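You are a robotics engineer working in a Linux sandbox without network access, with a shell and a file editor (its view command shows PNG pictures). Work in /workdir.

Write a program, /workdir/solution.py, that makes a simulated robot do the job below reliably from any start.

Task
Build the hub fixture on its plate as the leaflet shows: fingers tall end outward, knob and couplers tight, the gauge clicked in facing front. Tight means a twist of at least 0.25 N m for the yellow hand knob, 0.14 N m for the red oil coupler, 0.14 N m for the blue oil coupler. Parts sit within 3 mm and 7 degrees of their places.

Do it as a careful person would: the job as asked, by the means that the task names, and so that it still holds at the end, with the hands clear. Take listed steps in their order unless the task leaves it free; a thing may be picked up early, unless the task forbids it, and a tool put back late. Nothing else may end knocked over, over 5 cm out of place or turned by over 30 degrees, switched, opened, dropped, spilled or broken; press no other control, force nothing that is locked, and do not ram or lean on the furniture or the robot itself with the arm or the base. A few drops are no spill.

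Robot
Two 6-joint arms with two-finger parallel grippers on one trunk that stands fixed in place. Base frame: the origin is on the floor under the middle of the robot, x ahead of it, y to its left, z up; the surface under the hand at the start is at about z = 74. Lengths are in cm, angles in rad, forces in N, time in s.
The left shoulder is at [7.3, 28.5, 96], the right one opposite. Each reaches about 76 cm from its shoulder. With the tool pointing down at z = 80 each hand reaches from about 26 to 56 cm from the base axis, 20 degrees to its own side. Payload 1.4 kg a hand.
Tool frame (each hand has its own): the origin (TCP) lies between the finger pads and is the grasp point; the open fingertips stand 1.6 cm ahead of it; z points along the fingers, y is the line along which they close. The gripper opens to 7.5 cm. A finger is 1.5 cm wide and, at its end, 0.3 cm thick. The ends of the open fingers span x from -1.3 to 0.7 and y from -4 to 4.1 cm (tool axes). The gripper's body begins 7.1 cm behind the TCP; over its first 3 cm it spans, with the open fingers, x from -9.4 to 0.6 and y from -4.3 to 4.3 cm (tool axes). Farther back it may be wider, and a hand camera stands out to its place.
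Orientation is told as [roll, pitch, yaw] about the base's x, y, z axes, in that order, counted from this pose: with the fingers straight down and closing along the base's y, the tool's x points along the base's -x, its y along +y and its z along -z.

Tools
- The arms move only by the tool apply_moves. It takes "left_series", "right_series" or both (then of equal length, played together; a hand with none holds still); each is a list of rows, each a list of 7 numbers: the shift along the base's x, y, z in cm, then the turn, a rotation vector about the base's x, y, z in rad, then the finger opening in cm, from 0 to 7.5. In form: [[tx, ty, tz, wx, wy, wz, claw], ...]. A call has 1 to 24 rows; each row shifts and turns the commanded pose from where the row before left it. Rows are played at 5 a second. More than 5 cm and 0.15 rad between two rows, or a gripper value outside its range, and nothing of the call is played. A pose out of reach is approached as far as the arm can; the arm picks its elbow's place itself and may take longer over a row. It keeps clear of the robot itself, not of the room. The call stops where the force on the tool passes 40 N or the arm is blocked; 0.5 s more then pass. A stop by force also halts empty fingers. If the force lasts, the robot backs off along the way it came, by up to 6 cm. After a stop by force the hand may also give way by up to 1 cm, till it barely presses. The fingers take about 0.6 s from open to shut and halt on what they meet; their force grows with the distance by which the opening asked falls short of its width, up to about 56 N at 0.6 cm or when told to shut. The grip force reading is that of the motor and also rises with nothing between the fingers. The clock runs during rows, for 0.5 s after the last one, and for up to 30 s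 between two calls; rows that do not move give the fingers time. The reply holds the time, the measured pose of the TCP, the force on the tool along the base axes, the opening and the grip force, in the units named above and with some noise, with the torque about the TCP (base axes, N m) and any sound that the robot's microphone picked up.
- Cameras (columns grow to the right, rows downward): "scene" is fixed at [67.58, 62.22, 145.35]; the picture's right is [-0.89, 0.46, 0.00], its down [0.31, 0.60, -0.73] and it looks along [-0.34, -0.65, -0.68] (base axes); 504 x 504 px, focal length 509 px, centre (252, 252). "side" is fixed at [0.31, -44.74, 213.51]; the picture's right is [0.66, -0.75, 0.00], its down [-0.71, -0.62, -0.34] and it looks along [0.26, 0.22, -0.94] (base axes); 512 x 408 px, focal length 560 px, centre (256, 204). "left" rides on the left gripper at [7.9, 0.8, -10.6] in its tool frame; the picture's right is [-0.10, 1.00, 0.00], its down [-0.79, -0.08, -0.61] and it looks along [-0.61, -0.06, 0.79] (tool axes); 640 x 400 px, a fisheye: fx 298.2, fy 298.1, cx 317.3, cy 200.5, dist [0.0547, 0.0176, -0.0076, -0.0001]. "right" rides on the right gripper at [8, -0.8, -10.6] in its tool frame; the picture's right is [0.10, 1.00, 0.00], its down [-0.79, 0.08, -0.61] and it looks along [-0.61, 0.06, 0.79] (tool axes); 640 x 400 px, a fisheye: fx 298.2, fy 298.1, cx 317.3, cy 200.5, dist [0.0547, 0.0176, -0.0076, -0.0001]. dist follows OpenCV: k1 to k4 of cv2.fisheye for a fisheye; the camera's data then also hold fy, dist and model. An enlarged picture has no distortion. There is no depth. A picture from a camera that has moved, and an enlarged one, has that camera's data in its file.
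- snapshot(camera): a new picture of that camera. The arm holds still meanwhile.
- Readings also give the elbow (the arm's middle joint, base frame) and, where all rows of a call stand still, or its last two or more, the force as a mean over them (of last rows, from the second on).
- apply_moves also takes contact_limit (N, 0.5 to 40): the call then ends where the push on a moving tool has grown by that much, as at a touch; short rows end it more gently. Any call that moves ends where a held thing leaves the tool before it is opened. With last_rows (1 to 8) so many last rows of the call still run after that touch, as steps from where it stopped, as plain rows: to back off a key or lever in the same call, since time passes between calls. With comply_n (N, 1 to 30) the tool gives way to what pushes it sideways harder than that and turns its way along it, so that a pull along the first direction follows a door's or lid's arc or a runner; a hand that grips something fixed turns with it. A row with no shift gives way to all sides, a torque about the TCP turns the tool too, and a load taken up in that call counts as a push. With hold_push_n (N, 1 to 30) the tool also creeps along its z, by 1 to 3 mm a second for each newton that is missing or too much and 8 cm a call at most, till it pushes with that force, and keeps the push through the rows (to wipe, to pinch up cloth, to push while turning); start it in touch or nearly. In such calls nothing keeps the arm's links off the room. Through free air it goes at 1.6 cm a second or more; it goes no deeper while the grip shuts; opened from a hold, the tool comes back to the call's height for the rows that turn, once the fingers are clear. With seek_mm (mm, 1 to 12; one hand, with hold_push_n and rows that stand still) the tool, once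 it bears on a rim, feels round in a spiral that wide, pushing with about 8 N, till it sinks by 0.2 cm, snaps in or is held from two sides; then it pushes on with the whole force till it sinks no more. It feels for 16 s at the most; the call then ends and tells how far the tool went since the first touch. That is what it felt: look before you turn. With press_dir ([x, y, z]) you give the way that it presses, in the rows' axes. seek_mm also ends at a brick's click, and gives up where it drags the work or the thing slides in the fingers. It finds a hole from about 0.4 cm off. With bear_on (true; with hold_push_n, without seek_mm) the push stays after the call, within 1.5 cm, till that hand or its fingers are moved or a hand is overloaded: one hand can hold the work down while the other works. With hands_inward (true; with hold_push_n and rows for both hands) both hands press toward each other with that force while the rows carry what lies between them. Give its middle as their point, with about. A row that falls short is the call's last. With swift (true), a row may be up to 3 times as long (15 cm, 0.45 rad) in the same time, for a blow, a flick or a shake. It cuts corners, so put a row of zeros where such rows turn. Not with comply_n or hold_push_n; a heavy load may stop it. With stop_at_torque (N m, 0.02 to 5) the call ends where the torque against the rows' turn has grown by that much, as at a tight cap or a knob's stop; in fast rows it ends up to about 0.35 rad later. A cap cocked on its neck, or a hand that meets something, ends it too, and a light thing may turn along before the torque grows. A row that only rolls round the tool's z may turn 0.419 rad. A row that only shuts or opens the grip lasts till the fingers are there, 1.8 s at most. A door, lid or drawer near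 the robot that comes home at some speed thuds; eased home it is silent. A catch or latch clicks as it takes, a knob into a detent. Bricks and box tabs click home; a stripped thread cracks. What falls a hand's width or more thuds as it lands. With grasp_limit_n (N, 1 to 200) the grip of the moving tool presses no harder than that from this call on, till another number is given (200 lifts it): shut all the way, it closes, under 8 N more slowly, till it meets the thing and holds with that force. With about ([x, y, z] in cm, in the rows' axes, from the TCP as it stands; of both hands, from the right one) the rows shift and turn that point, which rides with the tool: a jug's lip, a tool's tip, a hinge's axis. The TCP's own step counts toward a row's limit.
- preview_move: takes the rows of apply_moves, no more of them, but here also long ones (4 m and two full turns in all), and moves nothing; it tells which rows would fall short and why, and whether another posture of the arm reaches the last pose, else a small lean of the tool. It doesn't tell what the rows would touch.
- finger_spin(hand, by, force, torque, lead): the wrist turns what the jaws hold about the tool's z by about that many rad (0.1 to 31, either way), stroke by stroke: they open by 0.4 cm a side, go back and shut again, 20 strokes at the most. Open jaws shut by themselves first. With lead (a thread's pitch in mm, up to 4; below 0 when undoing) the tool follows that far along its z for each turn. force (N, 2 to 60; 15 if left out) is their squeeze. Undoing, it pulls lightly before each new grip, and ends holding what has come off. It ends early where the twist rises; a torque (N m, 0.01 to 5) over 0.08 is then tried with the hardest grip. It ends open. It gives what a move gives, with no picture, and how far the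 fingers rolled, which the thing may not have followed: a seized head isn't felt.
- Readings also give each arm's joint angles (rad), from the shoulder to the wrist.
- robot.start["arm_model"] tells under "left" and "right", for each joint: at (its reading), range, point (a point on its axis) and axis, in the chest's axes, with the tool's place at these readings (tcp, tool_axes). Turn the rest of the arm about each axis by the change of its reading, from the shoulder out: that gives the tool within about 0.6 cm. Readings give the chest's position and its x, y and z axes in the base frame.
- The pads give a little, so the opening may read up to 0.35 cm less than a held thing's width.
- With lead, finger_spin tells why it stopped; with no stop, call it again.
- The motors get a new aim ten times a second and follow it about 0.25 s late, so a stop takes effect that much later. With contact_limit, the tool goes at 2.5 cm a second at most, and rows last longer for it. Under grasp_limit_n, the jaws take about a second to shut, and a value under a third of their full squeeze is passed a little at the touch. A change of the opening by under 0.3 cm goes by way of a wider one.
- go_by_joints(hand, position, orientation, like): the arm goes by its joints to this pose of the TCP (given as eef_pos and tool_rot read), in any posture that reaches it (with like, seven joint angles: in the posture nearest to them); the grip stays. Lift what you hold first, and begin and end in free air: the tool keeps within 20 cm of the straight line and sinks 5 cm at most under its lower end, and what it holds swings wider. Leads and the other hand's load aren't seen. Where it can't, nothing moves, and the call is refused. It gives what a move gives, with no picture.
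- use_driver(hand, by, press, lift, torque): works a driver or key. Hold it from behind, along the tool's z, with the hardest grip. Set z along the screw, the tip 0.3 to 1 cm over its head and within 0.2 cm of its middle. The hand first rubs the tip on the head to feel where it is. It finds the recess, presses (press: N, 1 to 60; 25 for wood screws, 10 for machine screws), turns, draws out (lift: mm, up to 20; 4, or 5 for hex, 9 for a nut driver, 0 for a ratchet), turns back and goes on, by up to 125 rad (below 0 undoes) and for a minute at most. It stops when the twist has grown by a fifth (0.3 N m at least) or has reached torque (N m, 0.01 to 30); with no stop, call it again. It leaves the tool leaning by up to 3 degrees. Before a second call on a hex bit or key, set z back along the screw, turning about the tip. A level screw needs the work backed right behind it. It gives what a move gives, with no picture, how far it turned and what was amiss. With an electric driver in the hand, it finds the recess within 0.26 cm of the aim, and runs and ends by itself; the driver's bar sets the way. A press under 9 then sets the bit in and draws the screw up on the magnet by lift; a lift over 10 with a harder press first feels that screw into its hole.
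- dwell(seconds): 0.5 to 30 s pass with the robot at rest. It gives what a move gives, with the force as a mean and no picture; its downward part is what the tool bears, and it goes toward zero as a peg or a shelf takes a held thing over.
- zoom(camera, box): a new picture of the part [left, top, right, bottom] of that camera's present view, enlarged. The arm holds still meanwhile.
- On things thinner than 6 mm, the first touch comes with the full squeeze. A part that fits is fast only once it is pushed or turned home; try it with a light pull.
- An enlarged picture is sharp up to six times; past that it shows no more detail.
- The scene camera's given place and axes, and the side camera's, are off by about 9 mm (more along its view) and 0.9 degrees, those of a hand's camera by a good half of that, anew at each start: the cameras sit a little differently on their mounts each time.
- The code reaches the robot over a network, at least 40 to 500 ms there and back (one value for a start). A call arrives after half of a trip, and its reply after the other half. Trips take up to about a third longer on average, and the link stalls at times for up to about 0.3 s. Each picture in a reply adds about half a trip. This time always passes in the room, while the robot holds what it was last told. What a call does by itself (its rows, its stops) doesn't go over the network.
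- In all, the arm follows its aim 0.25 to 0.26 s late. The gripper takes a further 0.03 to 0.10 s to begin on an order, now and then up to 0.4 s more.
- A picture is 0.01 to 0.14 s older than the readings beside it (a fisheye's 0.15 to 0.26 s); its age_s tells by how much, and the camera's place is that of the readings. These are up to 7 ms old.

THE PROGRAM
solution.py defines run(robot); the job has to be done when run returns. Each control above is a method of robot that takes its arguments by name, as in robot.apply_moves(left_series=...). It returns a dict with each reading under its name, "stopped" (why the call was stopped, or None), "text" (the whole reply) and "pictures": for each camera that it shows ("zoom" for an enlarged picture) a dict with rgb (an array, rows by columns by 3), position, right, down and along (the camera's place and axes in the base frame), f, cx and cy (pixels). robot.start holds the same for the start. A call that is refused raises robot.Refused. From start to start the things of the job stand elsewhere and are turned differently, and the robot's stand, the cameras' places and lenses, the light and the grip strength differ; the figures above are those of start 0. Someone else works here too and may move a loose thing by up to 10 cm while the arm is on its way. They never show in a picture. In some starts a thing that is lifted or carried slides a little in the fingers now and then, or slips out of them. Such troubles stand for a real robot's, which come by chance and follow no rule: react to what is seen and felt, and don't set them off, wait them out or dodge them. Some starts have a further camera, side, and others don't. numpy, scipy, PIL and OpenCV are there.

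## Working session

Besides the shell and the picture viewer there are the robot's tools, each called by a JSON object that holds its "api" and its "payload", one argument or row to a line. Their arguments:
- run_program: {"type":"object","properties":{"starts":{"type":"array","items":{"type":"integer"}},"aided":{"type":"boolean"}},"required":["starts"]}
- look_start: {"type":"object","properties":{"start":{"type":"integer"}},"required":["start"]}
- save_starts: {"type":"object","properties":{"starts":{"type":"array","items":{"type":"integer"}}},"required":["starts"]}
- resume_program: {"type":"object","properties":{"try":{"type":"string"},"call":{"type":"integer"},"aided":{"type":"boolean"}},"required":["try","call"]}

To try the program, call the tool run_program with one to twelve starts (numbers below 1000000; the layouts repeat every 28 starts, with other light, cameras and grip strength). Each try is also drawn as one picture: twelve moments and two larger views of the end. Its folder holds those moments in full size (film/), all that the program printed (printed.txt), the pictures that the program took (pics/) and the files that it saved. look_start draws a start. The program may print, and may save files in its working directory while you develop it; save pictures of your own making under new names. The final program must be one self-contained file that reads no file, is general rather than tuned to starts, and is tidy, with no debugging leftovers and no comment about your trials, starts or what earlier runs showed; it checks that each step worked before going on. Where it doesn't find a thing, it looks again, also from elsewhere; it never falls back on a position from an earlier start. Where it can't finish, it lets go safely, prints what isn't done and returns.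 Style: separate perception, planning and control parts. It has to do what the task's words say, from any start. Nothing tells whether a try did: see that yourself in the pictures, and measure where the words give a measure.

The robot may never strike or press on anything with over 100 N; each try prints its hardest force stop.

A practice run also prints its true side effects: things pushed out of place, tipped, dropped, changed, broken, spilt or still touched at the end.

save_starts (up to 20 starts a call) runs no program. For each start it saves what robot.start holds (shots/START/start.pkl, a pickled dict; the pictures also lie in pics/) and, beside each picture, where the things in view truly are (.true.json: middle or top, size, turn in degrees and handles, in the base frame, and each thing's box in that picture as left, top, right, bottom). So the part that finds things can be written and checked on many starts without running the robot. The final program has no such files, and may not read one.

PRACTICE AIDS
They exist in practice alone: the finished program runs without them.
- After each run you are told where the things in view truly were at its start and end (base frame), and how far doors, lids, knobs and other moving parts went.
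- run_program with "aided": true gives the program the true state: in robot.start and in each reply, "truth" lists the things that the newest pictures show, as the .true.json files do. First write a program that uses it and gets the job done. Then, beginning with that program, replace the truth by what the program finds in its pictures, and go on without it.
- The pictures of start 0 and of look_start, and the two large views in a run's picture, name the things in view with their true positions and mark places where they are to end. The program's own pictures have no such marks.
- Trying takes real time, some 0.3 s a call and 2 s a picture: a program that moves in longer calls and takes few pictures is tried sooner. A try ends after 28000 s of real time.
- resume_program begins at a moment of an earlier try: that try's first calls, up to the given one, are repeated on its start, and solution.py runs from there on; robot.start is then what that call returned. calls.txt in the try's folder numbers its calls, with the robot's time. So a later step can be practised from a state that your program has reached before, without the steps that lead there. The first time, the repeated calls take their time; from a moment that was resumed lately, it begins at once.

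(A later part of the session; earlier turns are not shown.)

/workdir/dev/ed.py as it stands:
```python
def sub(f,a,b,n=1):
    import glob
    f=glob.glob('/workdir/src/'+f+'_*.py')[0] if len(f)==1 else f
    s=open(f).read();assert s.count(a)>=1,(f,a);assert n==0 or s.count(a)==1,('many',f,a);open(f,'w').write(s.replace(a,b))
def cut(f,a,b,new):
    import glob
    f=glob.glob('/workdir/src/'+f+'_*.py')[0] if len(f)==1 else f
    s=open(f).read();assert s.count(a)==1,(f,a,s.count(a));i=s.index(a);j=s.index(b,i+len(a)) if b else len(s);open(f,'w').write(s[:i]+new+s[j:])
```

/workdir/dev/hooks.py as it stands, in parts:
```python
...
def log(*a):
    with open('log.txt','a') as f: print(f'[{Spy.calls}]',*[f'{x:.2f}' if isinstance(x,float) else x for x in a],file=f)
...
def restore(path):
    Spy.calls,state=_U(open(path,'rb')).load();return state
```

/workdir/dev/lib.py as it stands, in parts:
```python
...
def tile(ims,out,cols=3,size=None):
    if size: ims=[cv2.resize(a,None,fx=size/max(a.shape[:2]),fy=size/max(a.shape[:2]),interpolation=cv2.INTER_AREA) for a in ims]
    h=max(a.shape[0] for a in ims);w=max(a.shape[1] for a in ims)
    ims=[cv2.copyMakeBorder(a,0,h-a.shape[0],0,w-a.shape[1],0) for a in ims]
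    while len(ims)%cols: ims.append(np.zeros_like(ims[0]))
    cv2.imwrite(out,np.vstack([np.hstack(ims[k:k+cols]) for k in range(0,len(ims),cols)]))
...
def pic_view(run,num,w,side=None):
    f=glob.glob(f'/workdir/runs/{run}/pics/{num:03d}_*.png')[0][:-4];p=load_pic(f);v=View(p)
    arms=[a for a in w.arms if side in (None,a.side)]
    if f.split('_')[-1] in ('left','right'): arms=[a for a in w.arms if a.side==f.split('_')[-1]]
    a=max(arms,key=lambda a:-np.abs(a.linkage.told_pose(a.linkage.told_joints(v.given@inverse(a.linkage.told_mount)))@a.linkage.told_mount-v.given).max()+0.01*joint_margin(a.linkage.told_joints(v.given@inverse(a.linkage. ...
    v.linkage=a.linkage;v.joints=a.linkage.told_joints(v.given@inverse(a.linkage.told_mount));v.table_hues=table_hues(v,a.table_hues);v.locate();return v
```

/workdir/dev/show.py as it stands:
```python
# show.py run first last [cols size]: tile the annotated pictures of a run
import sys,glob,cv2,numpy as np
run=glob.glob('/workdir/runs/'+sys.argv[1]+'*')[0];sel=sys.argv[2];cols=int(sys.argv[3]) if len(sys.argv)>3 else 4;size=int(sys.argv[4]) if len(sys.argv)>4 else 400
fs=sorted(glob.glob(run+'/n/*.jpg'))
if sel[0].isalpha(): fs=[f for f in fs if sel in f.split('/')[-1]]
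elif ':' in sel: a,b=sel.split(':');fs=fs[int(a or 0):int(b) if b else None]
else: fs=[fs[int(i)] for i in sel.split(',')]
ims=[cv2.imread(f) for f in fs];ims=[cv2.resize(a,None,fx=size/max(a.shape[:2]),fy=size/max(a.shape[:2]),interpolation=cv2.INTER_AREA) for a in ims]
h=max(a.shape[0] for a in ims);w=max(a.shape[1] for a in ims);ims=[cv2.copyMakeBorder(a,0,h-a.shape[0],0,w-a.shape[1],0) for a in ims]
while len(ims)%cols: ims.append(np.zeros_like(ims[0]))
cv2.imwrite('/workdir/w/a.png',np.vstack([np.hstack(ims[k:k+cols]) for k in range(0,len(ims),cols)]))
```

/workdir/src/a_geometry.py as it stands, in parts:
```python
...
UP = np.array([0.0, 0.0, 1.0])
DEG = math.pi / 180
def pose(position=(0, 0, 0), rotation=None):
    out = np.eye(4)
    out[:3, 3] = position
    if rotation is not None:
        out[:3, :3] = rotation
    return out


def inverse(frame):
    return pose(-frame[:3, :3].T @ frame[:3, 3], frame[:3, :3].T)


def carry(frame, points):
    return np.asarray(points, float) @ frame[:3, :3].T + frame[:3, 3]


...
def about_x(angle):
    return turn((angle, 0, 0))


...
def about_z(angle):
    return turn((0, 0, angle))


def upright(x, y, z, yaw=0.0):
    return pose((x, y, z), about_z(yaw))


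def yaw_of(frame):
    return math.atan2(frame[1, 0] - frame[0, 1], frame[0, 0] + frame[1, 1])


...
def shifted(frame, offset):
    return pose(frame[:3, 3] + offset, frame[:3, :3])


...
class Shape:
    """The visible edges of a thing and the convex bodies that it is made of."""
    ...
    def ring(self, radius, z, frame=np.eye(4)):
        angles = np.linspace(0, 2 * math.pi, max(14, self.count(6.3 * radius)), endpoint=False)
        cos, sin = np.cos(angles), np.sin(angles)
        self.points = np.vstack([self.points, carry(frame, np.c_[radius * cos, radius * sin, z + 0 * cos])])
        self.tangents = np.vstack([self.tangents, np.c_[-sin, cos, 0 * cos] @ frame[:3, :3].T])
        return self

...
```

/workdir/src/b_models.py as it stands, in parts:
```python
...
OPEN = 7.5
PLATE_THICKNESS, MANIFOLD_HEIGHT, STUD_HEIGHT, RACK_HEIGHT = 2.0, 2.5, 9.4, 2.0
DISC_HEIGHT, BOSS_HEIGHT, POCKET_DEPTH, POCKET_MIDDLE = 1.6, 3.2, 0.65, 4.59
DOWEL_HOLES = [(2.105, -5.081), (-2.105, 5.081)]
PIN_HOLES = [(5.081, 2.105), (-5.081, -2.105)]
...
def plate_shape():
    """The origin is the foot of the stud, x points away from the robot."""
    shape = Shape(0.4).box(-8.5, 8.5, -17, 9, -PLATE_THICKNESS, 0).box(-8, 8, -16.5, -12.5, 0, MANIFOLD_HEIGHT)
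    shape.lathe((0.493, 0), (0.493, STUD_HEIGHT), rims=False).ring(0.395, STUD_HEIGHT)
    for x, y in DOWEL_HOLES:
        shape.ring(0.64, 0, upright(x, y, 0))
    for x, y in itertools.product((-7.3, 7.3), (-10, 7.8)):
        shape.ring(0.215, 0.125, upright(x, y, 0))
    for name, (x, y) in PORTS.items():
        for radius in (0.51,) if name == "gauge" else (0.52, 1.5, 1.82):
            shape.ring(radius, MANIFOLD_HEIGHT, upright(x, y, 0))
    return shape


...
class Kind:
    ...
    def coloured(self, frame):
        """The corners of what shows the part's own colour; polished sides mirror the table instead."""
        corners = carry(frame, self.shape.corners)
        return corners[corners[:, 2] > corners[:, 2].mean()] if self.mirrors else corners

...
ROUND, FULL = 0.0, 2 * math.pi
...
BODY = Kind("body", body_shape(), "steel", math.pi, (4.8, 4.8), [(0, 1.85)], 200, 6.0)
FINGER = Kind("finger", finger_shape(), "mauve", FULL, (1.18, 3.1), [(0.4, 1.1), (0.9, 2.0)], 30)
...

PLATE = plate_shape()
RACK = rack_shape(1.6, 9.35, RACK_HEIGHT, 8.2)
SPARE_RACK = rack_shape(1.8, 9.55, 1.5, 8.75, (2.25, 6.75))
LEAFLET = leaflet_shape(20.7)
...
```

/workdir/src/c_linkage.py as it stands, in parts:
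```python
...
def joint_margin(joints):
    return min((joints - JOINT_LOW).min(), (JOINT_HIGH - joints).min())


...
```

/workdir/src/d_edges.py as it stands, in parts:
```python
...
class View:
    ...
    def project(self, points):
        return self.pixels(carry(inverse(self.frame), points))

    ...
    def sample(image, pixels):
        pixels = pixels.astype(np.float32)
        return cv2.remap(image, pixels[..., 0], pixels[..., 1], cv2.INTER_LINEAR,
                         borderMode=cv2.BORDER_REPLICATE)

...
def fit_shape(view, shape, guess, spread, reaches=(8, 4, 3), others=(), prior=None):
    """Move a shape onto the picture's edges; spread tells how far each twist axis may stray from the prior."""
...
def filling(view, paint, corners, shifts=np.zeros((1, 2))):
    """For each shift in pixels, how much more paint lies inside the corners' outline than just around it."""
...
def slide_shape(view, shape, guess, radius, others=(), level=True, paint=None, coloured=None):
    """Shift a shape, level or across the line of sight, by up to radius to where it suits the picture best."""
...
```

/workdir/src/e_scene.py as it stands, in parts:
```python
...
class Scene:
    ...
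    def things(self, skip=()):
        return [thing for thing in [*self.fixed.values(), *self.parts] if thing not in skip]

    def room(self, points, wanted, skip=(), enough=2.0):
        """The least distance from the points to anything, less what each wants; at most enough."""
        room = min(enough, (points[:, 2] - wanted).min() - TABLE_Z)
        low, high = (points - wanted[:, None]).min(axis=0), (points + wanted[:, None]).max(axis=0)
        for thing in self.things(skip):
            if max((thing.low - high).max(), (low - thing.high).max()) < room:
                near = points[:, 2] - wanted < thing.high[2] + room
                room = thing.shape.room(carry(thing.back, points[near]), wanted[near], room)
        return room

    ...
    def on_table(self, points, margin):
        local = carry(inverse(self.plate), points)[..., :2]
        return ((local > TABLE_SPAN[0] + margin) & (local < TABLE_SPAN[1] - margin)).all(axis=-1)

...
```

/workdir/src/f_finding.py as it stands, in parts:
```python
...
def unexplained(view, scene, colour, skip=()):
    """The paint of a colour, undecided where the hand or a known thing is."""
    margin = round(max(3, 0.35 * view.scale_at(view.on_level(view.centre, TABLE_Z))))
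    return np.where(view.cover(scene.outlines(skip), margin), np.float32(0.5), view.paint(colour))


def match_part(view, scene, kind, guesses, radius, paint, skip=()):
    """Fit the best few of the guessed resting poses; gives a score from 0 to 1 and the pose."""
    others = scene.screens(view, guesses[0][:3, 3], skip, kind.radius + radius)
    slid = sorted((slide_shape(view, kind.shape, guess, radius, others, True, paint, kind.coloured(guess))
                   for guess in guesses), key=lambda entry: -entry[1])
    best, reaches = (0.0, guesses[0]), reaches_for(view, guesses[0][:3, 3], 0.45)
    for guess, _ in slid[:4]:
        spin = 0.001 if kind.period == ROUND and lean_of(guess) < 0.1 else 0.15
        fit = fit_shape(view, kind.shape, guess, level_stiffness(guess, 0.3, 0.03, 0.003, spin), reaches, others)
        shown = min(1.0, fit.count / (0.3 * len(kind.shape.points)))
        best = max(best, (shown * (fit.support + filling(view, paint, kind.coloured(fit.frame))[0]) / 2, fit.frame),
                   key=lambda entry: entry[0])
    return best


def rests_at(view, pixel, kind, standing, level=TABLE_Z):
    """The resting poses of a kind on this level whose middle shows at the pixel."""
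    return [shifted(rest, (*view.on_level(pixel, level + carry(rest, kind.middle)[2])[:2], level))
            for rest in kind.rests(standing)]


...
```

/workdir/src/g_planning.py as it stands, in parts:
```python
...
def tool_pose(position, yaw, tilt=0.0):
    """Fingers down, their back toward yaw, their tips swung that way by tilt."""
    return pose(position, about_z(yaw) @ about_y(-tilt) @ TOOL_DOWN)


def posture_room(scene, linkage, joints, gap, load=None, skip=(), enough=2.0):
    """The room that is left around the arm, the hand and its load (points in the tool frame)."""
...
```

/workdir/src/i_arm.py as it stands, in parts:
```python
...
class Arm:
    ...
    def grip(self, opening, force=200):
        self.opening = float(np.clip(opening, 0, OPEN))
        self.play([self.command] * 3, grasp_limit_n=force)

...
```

```bash
cd /workdir; cat runs/023_start0/log.txt; python dev/show.py 023_start0 0: 7 260
```

```text
[126] plan 0.50 right 6.60 -0.91 0.00
[128] refind body 0.77685106 [ 0.241  0.365  0.098  0.001 -0.005  1.572]
[129]   resume [ 0.015  0.091 -0.147  0.166  0.002  0.013] ['t: 183.9']
[130]   resume [ 0.014  0.092 -0.168  0.114  0.007  0.021] ['t: 185.1']
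[130]   at grasp [ 0.299  0.862 -0.485] [ 1.844 -1.781  0.305]
[131]   resume [ 0.016  0.114 -0.218  0.129  0.016  0.036] ['t: 186.1']
[131]   at grasp [ 0.243  1.187 -0.358] [ 2.081 -1.226  0.943]
[132]   resume [ 0.015  0.121 -0.233  0.136  0.018  0.038] ['t: 187.0']
[132]   at grasp [ 0.195  1.245 -0.327] [ 2.163 -1.135  1.05 ]
[133] gripped body 1.01 55.30
[134]   resume [-0.003  0.074 -0.361  0.268  0.017  0.02 ] ['t: 189.6']
[134] lifted [-2.626 -1.533 -5.672] [9.7, 3.9, 18.0]
[135] held 0.17 666 [ 0.029 -0.036  0.072] [-0.166  0.485 -0.022] 1.01
[136]   stopped: apply_moves stopped in row 12 (right hand): the held thing left the tool; the commanded pose is now the measured one
[139] held 0.16 798 [ 0.012  0.038 -0.009] [-0.05  -0.237  0.325] 0.00
[139] base 0.81 128 [-0.045  0.151 -0.017  0.    -0.001 -0.001]
[139] offset [ 0.46  -0.259 10.645 -0.007 -0.01  -0.016]
[140]   dab 9.40 [0. 0.] [ 0.154 -0.16  -0.954] [-0.352 -0.116 -0.53 ] [1.3, -0.8, 1.2]
[142]   stopped: apply_moves stopped in row 8 (right hand): the force on the tool passed its limit at 42 N (the readings are from after the stop); the commanded pose is now the measured one
[142]   dab 1.40 [0. 0.] [ 0.059 -0.129  6.172] [ 0.869 -1.485 -0.227] [-0.1, -0.1, 2.0]
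[143]   stopped: apply_moves stopped in row 3 (right hand): the force on the tool passed its limit at 50 N (the readings are from after the stop); the commanded pose is now the measured one
[143]   stir 1.40 [0. 0.] [ 0.13  -0.105  6.219] [ 0.927 -1.649 -0.139] [-1.0, 0.3, 5.3]
[144]   stopped: apply_moves stopped in row 5 (right hand): the force on the tool passed its limit at 41 N (the readings are from after the stop); the commanded pose is now the measured one
[144]   dab 1.40 [-0.  0.] [-0.117 -0.162  6.186] [ 0.799 -1.253  0.027] [-0.6, -0.3, 0.5]
[145]   stopped: apply_moves stopped in row 3 (right hand): the force on the tool passed its limit at 45 N (the readings are from after the stop); the commanded pose is now the measured one
[145]   stir 1.40 [-0.  0.] [-0.097 -0.159  6.167] [ 0.69  -1.253  0.146] [-2.6, -0.8, 2.4]
[146]   stopped: apply_moves stopped in row 6 (right hand): the force on the tool passed its limit at 40 N (the readings are from after the stop); the commanded pose is now the measured one
[146]   dab 1.40 [ 0.005 -0.06 ] [-0.581 -0.386  5.982] [ 0.084 -0.149  0.139] [-0.9, -0.3, 0.4]
[147]   stopped: apply_moves stopped in row 3 (right hand): the force on the tool passed its limit at 49 N (the readings are from after the stop); the commanded pose is now the measured one
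[147]   stir 1.40 [ 0.005 -0.06 ] [-1.61  -0.912  5.668] [-1.195  2.082  0.092] [-0.8, -1.0, 1.2]
[148]   stopped: apply_moves stopped in row 5 (right hand): the force on the tool passed its limit at 42 N (the readings are from after the stop); the commanded pose is now the measured one
[148]   dab 1.40 [0.052 0.067] [-1.442 -0.948  5.676] [-1.038  2.049  0.029] [0.3, 0.8, 0.3]
[149]   stopped: apply_moves stopped in row 3 (right hand): the force on the tool passed its limit at 52 N (the readings are from after the stop); the commanded pose is now the measured one
[149]   stir 1.40 [0.052 0.067] [-2.106 -1.193  5.242] [-2.164  3.565  0.086] [-1.2, -1.1, 0.7]
[150]   stopped: apply_moves stopped in row 5 (right hand): the force on the tool passed its limit at 41 N (the readings are from after the stop); the commanded pose is now the measured one
[150]   dab 1.40 [-0.102 -0.018] [-2.491 -1.583  4.341] [-3.204  5.478 -0.252] [-2.6, -0.8, 0.0]
[151]   stopped: apply_moves stopped in row 3 (right hand): the force on the tool passed its limit at 46 N (the readings are from after the stop); the commanded pose is now the measured one
[151]   stir 1.40 [-0.102 -0.018] [-3.314 -1.858  3.943] [-5.547  9.469 -0.08 ] [0.4, -0.1, 1.2]
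[152]   stopped: apply_moves stopped in row 5 (right hand): the force on the tool passed its limit at 42 N (the readings are from after the stop); the commanded pose is now the measured one
[152]   dab 1.40 [ 0.101 -0.064] [-3.412 -2.014  3.655] [-6.352 10.722 -0.031] [1.3, 0.1, 0.5]
[153]   stopped: apply_moves stopped in row 4 (right hand): the force on the tool passed its limit at 48 N (the readings are from after the stop); the commanded pose is now the measured one
[153]   stir 1.40 [ 0.101 -0.064] [-4.392 -2.536  3.437] [-9.088 15.343  0.058] [0.6, 0.6, -0.4]
[154]   stopped: apply_moves stopped in row 5 (right hand): the force on the tool passed its limit at 44 N (the readings are from after the stop); the commanded pose is now the measured one
[154]   dab 1.40 [-0.035  0.13 ] [-3.948 -2.464  3.173] [-9.166 15.088 -0.123] [2.9, 2.5, 0.1]
[155]   stopped: apply_moves stopped in row 5 (right hand): the force on the tool passed its limit at 47 N (the readings are from after the stop); the commanded pose is now the measured one
[155]   stir 1.40 [-0.035  0.13 ] [-5.435 -3.363  3.151] [-14.229  22.304  -0.083] [2.6, 1.3, 0.3]
[156]   stopped: apply_moves stopped in row 6 (right hand): the force on the tool passed its limit at 46 N (the readings are from after the stop); the commanded pose is now the measured one
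[156]   dab 1.40 [-0.068 -0.13 ] [-5.56  -3.627  3.029] [-14.785  23.13   -0.267] [3.2, 1.8, 0.4]
[157]   stopped: apply_moves stopped in row 5 (right hand): the force on the tool passed its limit at 45 N (the readings are from after the stop); the commanded pose is now the measured one
[157]   stir 1.40 [-0.068 -0.13 ] [-6.646 -4.031  3.115] [-18.685  30.475  -0.838] [3.6, 1.9, -0.4]
[158]   stopped: apply_moves stopped in row 7 (right hand): the force on the tool passed its limit at 43 N (the readings are from after the stop); the commanded pose is now the measured one
[158]   dab 1.40 [0.149 0.054] [-7.676 -4.593  3.541] [-21.112  34.606  -0.857] [2.1, 1.6, -0.9]
[159]   stopped: apply_moves stopped in row 5 (right hand): the force on the tool passed its limit at 40 N (the readings are from after the stop); the commanded pose is now the measured one
[159]   stir 1.40 [0.149 0.054] [-8.282 -4.932  4.645] [-26.382  43.905  -0.565] [3.6, 1.2, 0.7]
[160]   stopped: apply_moves stopped in row 8 (right hand): the force on the tool passed its limit at 41 N (the readings are from after the stop); the commanded pose is now the measured one
[160]   dab 1.40 [-0.157  0.065] [-6.645 -3.95   5.127] [-25.414  42.598  -0.813] [1.2, -0.7, -1.9]
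[161]   stopped: apply_moves stopped in row 3 (right hand): the force on the tool passed its limit at 40 N (the readings are from after the stop); the commanded pose is now the measured one
[161]   stir 1.40 [-0.157  0.065] [-5.941 -3.524  5.189] [-24.789  41.84   -0.794] [1.5, 2.3, 3.1]
```

View /workdir/w/a.png

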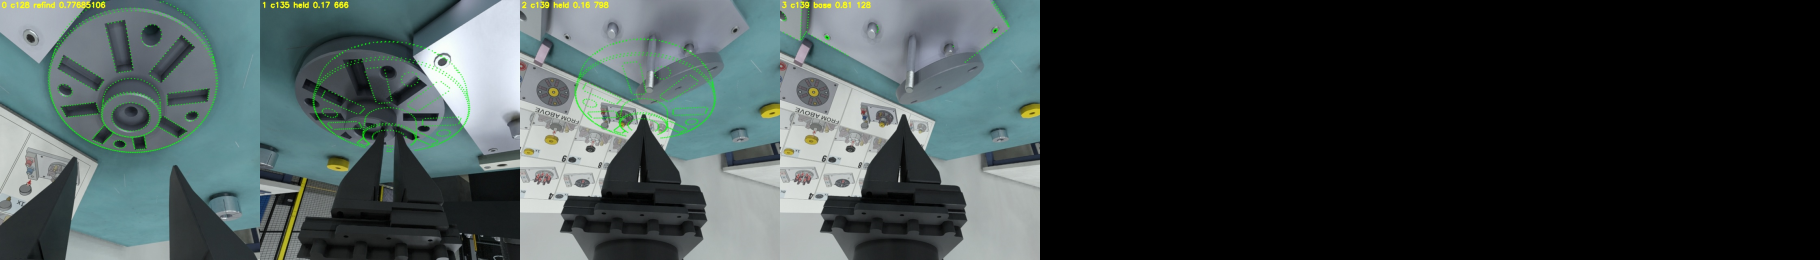

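```bash
cd /workdir; cat > src/h_grasps.py <<'EOF'
# =============================================================================
# Planning: how to hold a part on its way
# =============================================================================

PAD = np.array([(0.5, 0, 1.8), (0.1, 0, 1.8), (-1.3, 0, 0.84), (-3.05, 0, -1.13), (0.55, 0, -1.13)])
TILTS = np.array([-28, -20, -10, 0, 8, 16, 24, 32, 40, 48, 55, 62]) * DEG
HOVER = 5.5

Grip = collections.namedtuple("Grip", "tool width cost")
Hold = collections.namedtuple("Hold", "arm grip site frame opening cost")
Move = collections.namedtuple("Move", "cost take leave")
NO_MOVE = Move(np.inf, None, None)


def by_cost(entry):
    return entry.cost


def pad_on(point, yaw, tilt):
    """The tool pose at which the lower end of the pads has the height of the point and lies around it."""
    frame = tool_pose((0, 0, 0), 0, tilt)
    x, _, z = carry(frame, PAD).T
    level = z.min() + 0.6
    crossings = [x[a] + (x[b] - x[a]) * (level - z[a]) / (z[b] - z[a])
                 for a, b in zip(range(5), (1, 2, 3, 4, 0)) if (z[a] < level) != (z[b] < level)]
    return upright(*point, yaw) @ shifted(frame, (-np.mean(crossings), 0, -z.min()))


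def grips(kind, frame):
    """The ways to take a part that rests in this pose, as tool poses in the part's own frame."""
    standing = frame[2, 2] > 0.9
    if abs(frame[2, 2]) < 0.9 and kind.period != FULL:
        sides = [(frame[:3, :3].T @ np.cross(UP, frame[:3, 2]) * sign, 0) for sign in (1, -1)]
    else:
        step = {ROUND: FULL, FULL: 90 * DEG, math.pi: 15 * DEG}.get(kind.period, kind.period)
        sides = [(about_z(angle)[:, 1], index % 2) for index, angle in enumerate(np.arange(0, kind.period or 1, step))]
    for closing, across in sides:
        way = frame[:3, :3] @ closing
        for rank, (x, z) in enumerate(kind.purchases if abs(way[2]) < 0.3 else ()):
            if standing:
                point = carry(frame, (x, 0, z))
            else:
                point = carry(frame, (x, 0, min(z + 0.7, kind.height - 0.6)))
                point[2] = max(point[2] - 1.0, carry(frame, kind.shape.corners)[:, 2].min() + 0.17)
            awkward = kind is FINGER and across
            for tilt in TILTS:
                tool = pad_on(point - (0, 0, 0.25 * awkward * standing), math.atan2(-way[0], way[1]), tilt)
                yield Grip(inverse(frame) @ tool, kind.widths[across], 2.0 * awkward + 0.35 * rank)


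def posture_cost(linkage, tool):
    """How ill a pose suits the arm; infinite if it is out of reach."""
    joints = linkage.joints(tool)
    margin = joint_margin(joints)
    if margin < 0.04:
        return np.inf
    return 4 * max(0, 0.25 - margin) + 3 * max(0, 1.0 - joints[2]) + 0.15 * abs(joints[5]) + 0.3 * abs(joints[4] - 1.57)


class Site:
    """A place where a part is taken or left, with the poses that will do there and what each costs."""

    def __init__(self, scene, kind, frame, rise=HOVER, part=None, care=0.3):
        self.scene, self.kind, self.frame, self.rise, self.part, self.care = scene, kind, frame, rise, part, care
        self.skip = [part] + [other for other in scene.loose(kind) if np.linalg.norm((other.frame - frame)[:3, 3]) < 2]
        spins = np.arange(0, FULL, kind.period or 15 * DEG) if abs(frame[2, 2]) > 0.9 else [0]
        self.variants = [(frame @ upright(0, 0, 0, spin), 0.0) for spin in spins]
        if kind is FINGER and frame[2, 2] > 0.9:
            yaws, rolls = ((0, -10, 10, -20, 20), (0, -6, 6)) if part else ((0,), (0, -3, 3))
            self.variants = [(frame @ pose((0, 0, 0.01 * abs(roll)), about_z(yaw * DEG) @ about_x(roll * DEG)),
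                              0.07 * abs(yaw) + (0.2 if part else 0.5) * abs(roll))
                             for yaw, roll in itertools.product(yaws, rolls)]

    def hold(self, arm, grip, limit=np.inf):
        """The best way for this arm to stand here with this grip, if there is one that costs less than the limit."""
        ranked, best = [], None
        for frame, cost in self.variants:
            tool = frame @ grip.tool
            tilt = math.acos(min(1.0, -tool[2, 2]))
            cost += grip.cost + self.care * (0.8 * tilt + 3 * max(0, tilt - 0.6))
            if tilt < 1.16 and cost < limit:
                ranked.append((cost + posture_cost(arm.linkage, tool), frame, tool))
        for cost, frame, tool in sorted(ranked, key=lambda entry: entry[0]):
            if cost >= limit:
                break
            cost += 0.3 * posture_cost(arm.linkage, shifted(tool, self.rise * UP))
            for spare in (1.8, 1.1, 0.6) if self.part else (0.7,):
                opening = min(OPEN, grip.width + spare)
                room = self.room(arm.linkage, tool, opening) if cost < limit else -1
                total = cost + 4 * (0.25 - room) + bool(self.part) * 0.7 * (1.8 - spare)
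                if room > -0.03 and total < limit:
                    best, limit = Hold(arm, grip, self, frame, opening, total), total
                if room >= 0.25:
                    break
        return best

    def holds(self, arms, frame):
        """The holds here, the best first, for the grips of a part that was taken from a rest like this frame."""
        holds = (self.hold(arm, grip) for arm, grip in itertools.product(arms, grips(self.kind, frame)))
        return sorted((hold for hold in holds if hold), key=by_cost)

    def room(self, linkage, tool, opening):
        """The room that the hand has on its way straight down to this pose."""
        room = 0.25
        for height in (0, 1.2, 2.5, 4, 6, 8, 10, 12):
            if height <= self.rise and room > -0.03:
                room = posture_room(self.scene, linkage, linkage.joints(shifted(tool, height * UP)), opening,
                                    skip=self.skip, enough=room)
        return room


def best_pair(holds, site, limit=np.inf):
    """The cheapest move that joins one of the holds with the same grip at another site."""
    best = NO_MOVE
    for hold in holds:
        other = site.hold(hold.arm, hold.grip, limit - hold.cost)
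        if other:
            limit = hold.cost + other.cost
            best = Move(limit, hold, other) if hold.site.part else Move(limit, other, hold)
    return best


def free_spots(scene, part):
    """Places on the table, well away from everything, where the part could stand for a while."""
    grid = np.stack(np.meshgrid(np.arange(-20, 12, 2.0), np.arange(-56, 46, 2.0)), axis=-1).reshape(-1, 2)
    spots = carry(scene.plate, np.c_[grid, np.full(len(grid), -PLATE_THICKNESS)])
    room = np.full(len(spots), 9.0)
    for thing in scene.things([part]):
        room = np.minimum(room, np.linalg.norm(np.maximum(0, np.maximum(thing.low - spots, spots - thing.high))[:, :2],
                                               axis=1))
    room -= part.kind.radius
    usable = (room > 1.3) & scene.on_table(spots, part.kind.radius + 2.5)
    return spots[usable], room[usable]


def handy_spots(scene, part, arms, near, count):
    """A few free spots, apart from each other, that suit these arms and are not far from a point."""
    spots, room = free_spots(scene, part)
    unease = 0.6 * np.maximum(0, 4.5 - room) + 0.02 * np.linalg.norm(spots - near, axis=1)
    for arm in arms:
        unease += 0.1 * np.abs(np.linalg.norm((spots - arm.linkage.shoulder)[:, :2], axis=1) - 40)
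    for _ in range(min(count, len(spots))):
        spot = spots[unease.argmin()]
        unease[np.linalg.norm(spots - spot, axis=1) < 5] += 2
        yield spot


def plan_relay(takes, leaves, limit):
    """A move to a spot on the table from which the part can go on well; its cost is that of both moves."""
    best, part = NO_MOVE, takes[0].site.part
    scene, kind = takes[0].site.scene, part.kind
    for first, second in itertools.product(*({hold.arm.side: hold.arm for hold in holds}.values()
                                             for holds in (takes, leaves))):
        fetch, bring = ([hold for hold in holds if hold.arm is arm][:5]
                        for holds, arm in ((takes, first), (leaves, second)))
        for spot in handy_spots(scene, part, (first, second), leaves[0].frame[:3, 3], 3):
            for yaw in np.arange(0, kind.period if kind.period > 1 else 0.1, 30 * DEG):
                down, up = (Site(scene, kind, upright(*spot, yaw), part=taken) for taken in (None, part))
                down.variants, up.variants = [[entry for entry in down.variants if not entry[1]]] * 2
                move = best_pair(fetch, down, limit - bring[0].cost)
                cost = move.cost + best_pair(bring, up, limit - move.cost).cost if move.take else np.inf
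                if cost < limit:
                    best, limit = move._replace(cost=cost), cost
    return best


def plan_move(arms, parts, target, relays=True):
    """The best move of one of the parts to the target, or to the table first if that serves better."""
    sources = [Site(target.scene, part.kind, part.frame, part=part) for part in parts]
    leaves, best = target.holds(arms, target.frame), NO_MOVE
    for source in sources:
        holds = leaves if source.frame[2, 2] > 0.9 else target.holds(arms, source.frame)
        best = min(best, best_pair(holds, source, best.cost), key=by_cost)
    if relays and leaves and best.cost > leaves[0].cost + 1.5:
        for source in sources:
            takes = source.holds(arms, source.frame)
            if takes:
                best = min(best, plan_relay(takes, leaves, best.cost - 0.8), key=by_cost)
            if best.take and best.leave.site is not target and best.cost < leaves[0].cost + 2.5:
                break
    return best


EOF
python - <<'EOF'
exec(open('dev/ed.py').read())
sub('e','''    def room(self''','''    def loose(self, kind):
        return [part for part in self.parts if part.kind is kind and not part.fitted]

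    def room(self''')
sub('b','''    for x, y in DOWEL_HOLES:
        shape.ring(0.64, DISC_HEIGHT, upright(x, y, 0))
    for x, y in PIN_HOLES:
        shape.ring(0.56, DISC_HEIGHT, upright(x, y, 0))
    return shape
''','''    return body_holes(shape)


def body_holes(shape):
    for holes, radius in ((DOWEL_HOLES, 0.65), (PIN_HOLES, 0.54)):
        for x, y in holes:
            shape.ring(radius, DISC_HEIGHT, upright(x, y, 0))
    return shape
''')
sub('b','PLATE = plate_shape()\n','PLATE = plate_shape()\nBODY_HOLES = body_holes(Shape(0.08))\n')
sub('f','def rests_at(','''def turn_by_holes(view, frame):
    """The body looks alike after a quarter turn, but for its dowel holes, which are wider than its pin holes."""
    sizes = []
    for holes in (DOWEL_HOLES, PIN_HOLES):
        fits = np.zeros(2)
        for x, y in holes:
            for index, radius in enumerate((0.65, 0.54)):
                fit = fit_shape(view, Shape(0.08).ring(radius, DISC_HEIGHT), frame @ pose((x, y, 0)),
                                [0.02, 0.02] + [0.001] * 4, (4, 3), [(BODY.shape, shifted(frame, -0.2 * UP))])
                fits[index] += fit.support * fit.count
        sizes.append(fits[0] - fits[1])
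    log("holes", sizes)  #D
    return frame if sizes[0] > sizes[1] else frame @ upright(0, 0, 0, math.pi / 2)


def rests_at(''')
sub('b','PLATE = plate_shape()\nBODY_HOLES = body_holes(Shape(0.08))\n','PLATE = plate_shape()\n')
sub('b','''    return body_holes(shape)


def body_holes(shape):
''','')
sub('f','''        best = max(best, (shown * (fit.support + filling(view, paint, kind.coloured(fit.frame))[0]) / 2, fit.frame),
                   key=lambda entry: entry[0])
    return best''','''        best = max(best, (shown * (fit.support + filling(view, paint, kind.coloured(fit.frame))[0]) / 2, fit.frame),
                   key=lambda entry: entry[0])
    return (best[0], turn_by_holes(view, best[1])) if kind is BODY else best''')
EOF
cat > w/t1.py <<'EOF'
exec(open('dev/lib.py').read());log=print
w=restore('runs/022_start0/state_126.pkl');b=[p for p in w.scene.parts if p.kind is BODY][0]
for run,n,side in (('022_start0',154,'right'),('023_start0',int(sorted(glob.glob('runs/023_start0/pics/*zoom.png'))[-3].split('/')[-1][:3]),'right'),('016_start0',56,'left')):
    v=pic_view(run,n,w,side)
    for yaw in (0,math.pi/2):
        s,f=match_part(v,w.scene,BODY,[b.frame@upright(0,0,0,yaw)],0.8,unexplained(v,w.scene,'steel',[b]),[b]);print(run,s,yaw_of(f)/DEG,f[:3,3])
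EOF
OMP_NUM_THREADS=1 python w/t1.py
```

```text
holes [np.float64(9.0), np.float64(28.0)]
022_start0 0.79719985 103.15405294997083 [47.871  4.936 74.114]
holes [np.float64(31.0), np.float64(8.0)]
022_start0 0.80229104 103.15217345955843 [47.873  4.936 74.113]
holes [np.float64(16.0), np.float64(37.0)]
023_start0 0.76774937 103.16352893647888 [47.798  4.837 74.06 ]
holes [np.float64(36.0), np.float64(15.0)]
023_start0 0.77522945 103.16226458989249 [47.799  4.837 74.059]
holes [np.float64(-19.0), np.float64(38.0)]
016_start0 0.7761554 103.1120500189581 [47.648  4.426 73.953]
holes [np.float64(38.0), np.float64(-26.0)]
016_start0 0.7869499 103.12423061466865 [47.648  4.428 73.95 ]
```

```bash
cd /workdir; cat > w/t1.py <<'EOF'
exec(open('dev/lib.py').read());log=print
w=restore('runs/022_start0/state_126.pkl');b=[p for p in w.scene.parts if p.kind is BODY][0];rows=[];print(yaw_of(b.frame)/DEG)
for run,n,side in (('022_start0',154,'right'),('016_start0',56,'left')):
    v=pic_view(run,n,w,side);f=fit_shape(v,BODY.shape,slide_shape(v,BODY.shape,b.frame,1)[0],[.5]*3+[.02]*3,(12,8,4,3)).frame
    g=np.stack(np.meshgrid(np.linspace(-1,1,240),np.linspace(-1,1,240)),-1);row=[]
    for x,y in DOWEL_HOLES+PIN_HOLES:
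        P=carry(f,np.dstack([g+(x,y),np.full((240,240),DISC_HEIGHT)]));im=cv2.convertScaleAbs(v.sample(v.rgb[...,::-1].copy(),v.project(P)),alpha=2)
        for r in (0.5,0.6,0.7):
            for a in np.arange(0,6.3,0.4): cv2.circle(im,(int(120+120*r*math.cos(a)),int(120+120*r*math.sin(a))),1,(0,255,0),-1)
        row.append(im)
    rows+=row
tile(rows,'w/a.png',4)
EOF
OMP_NUM_THREADS=1 python w/t1.py
```

```text
13.103071341985288
```

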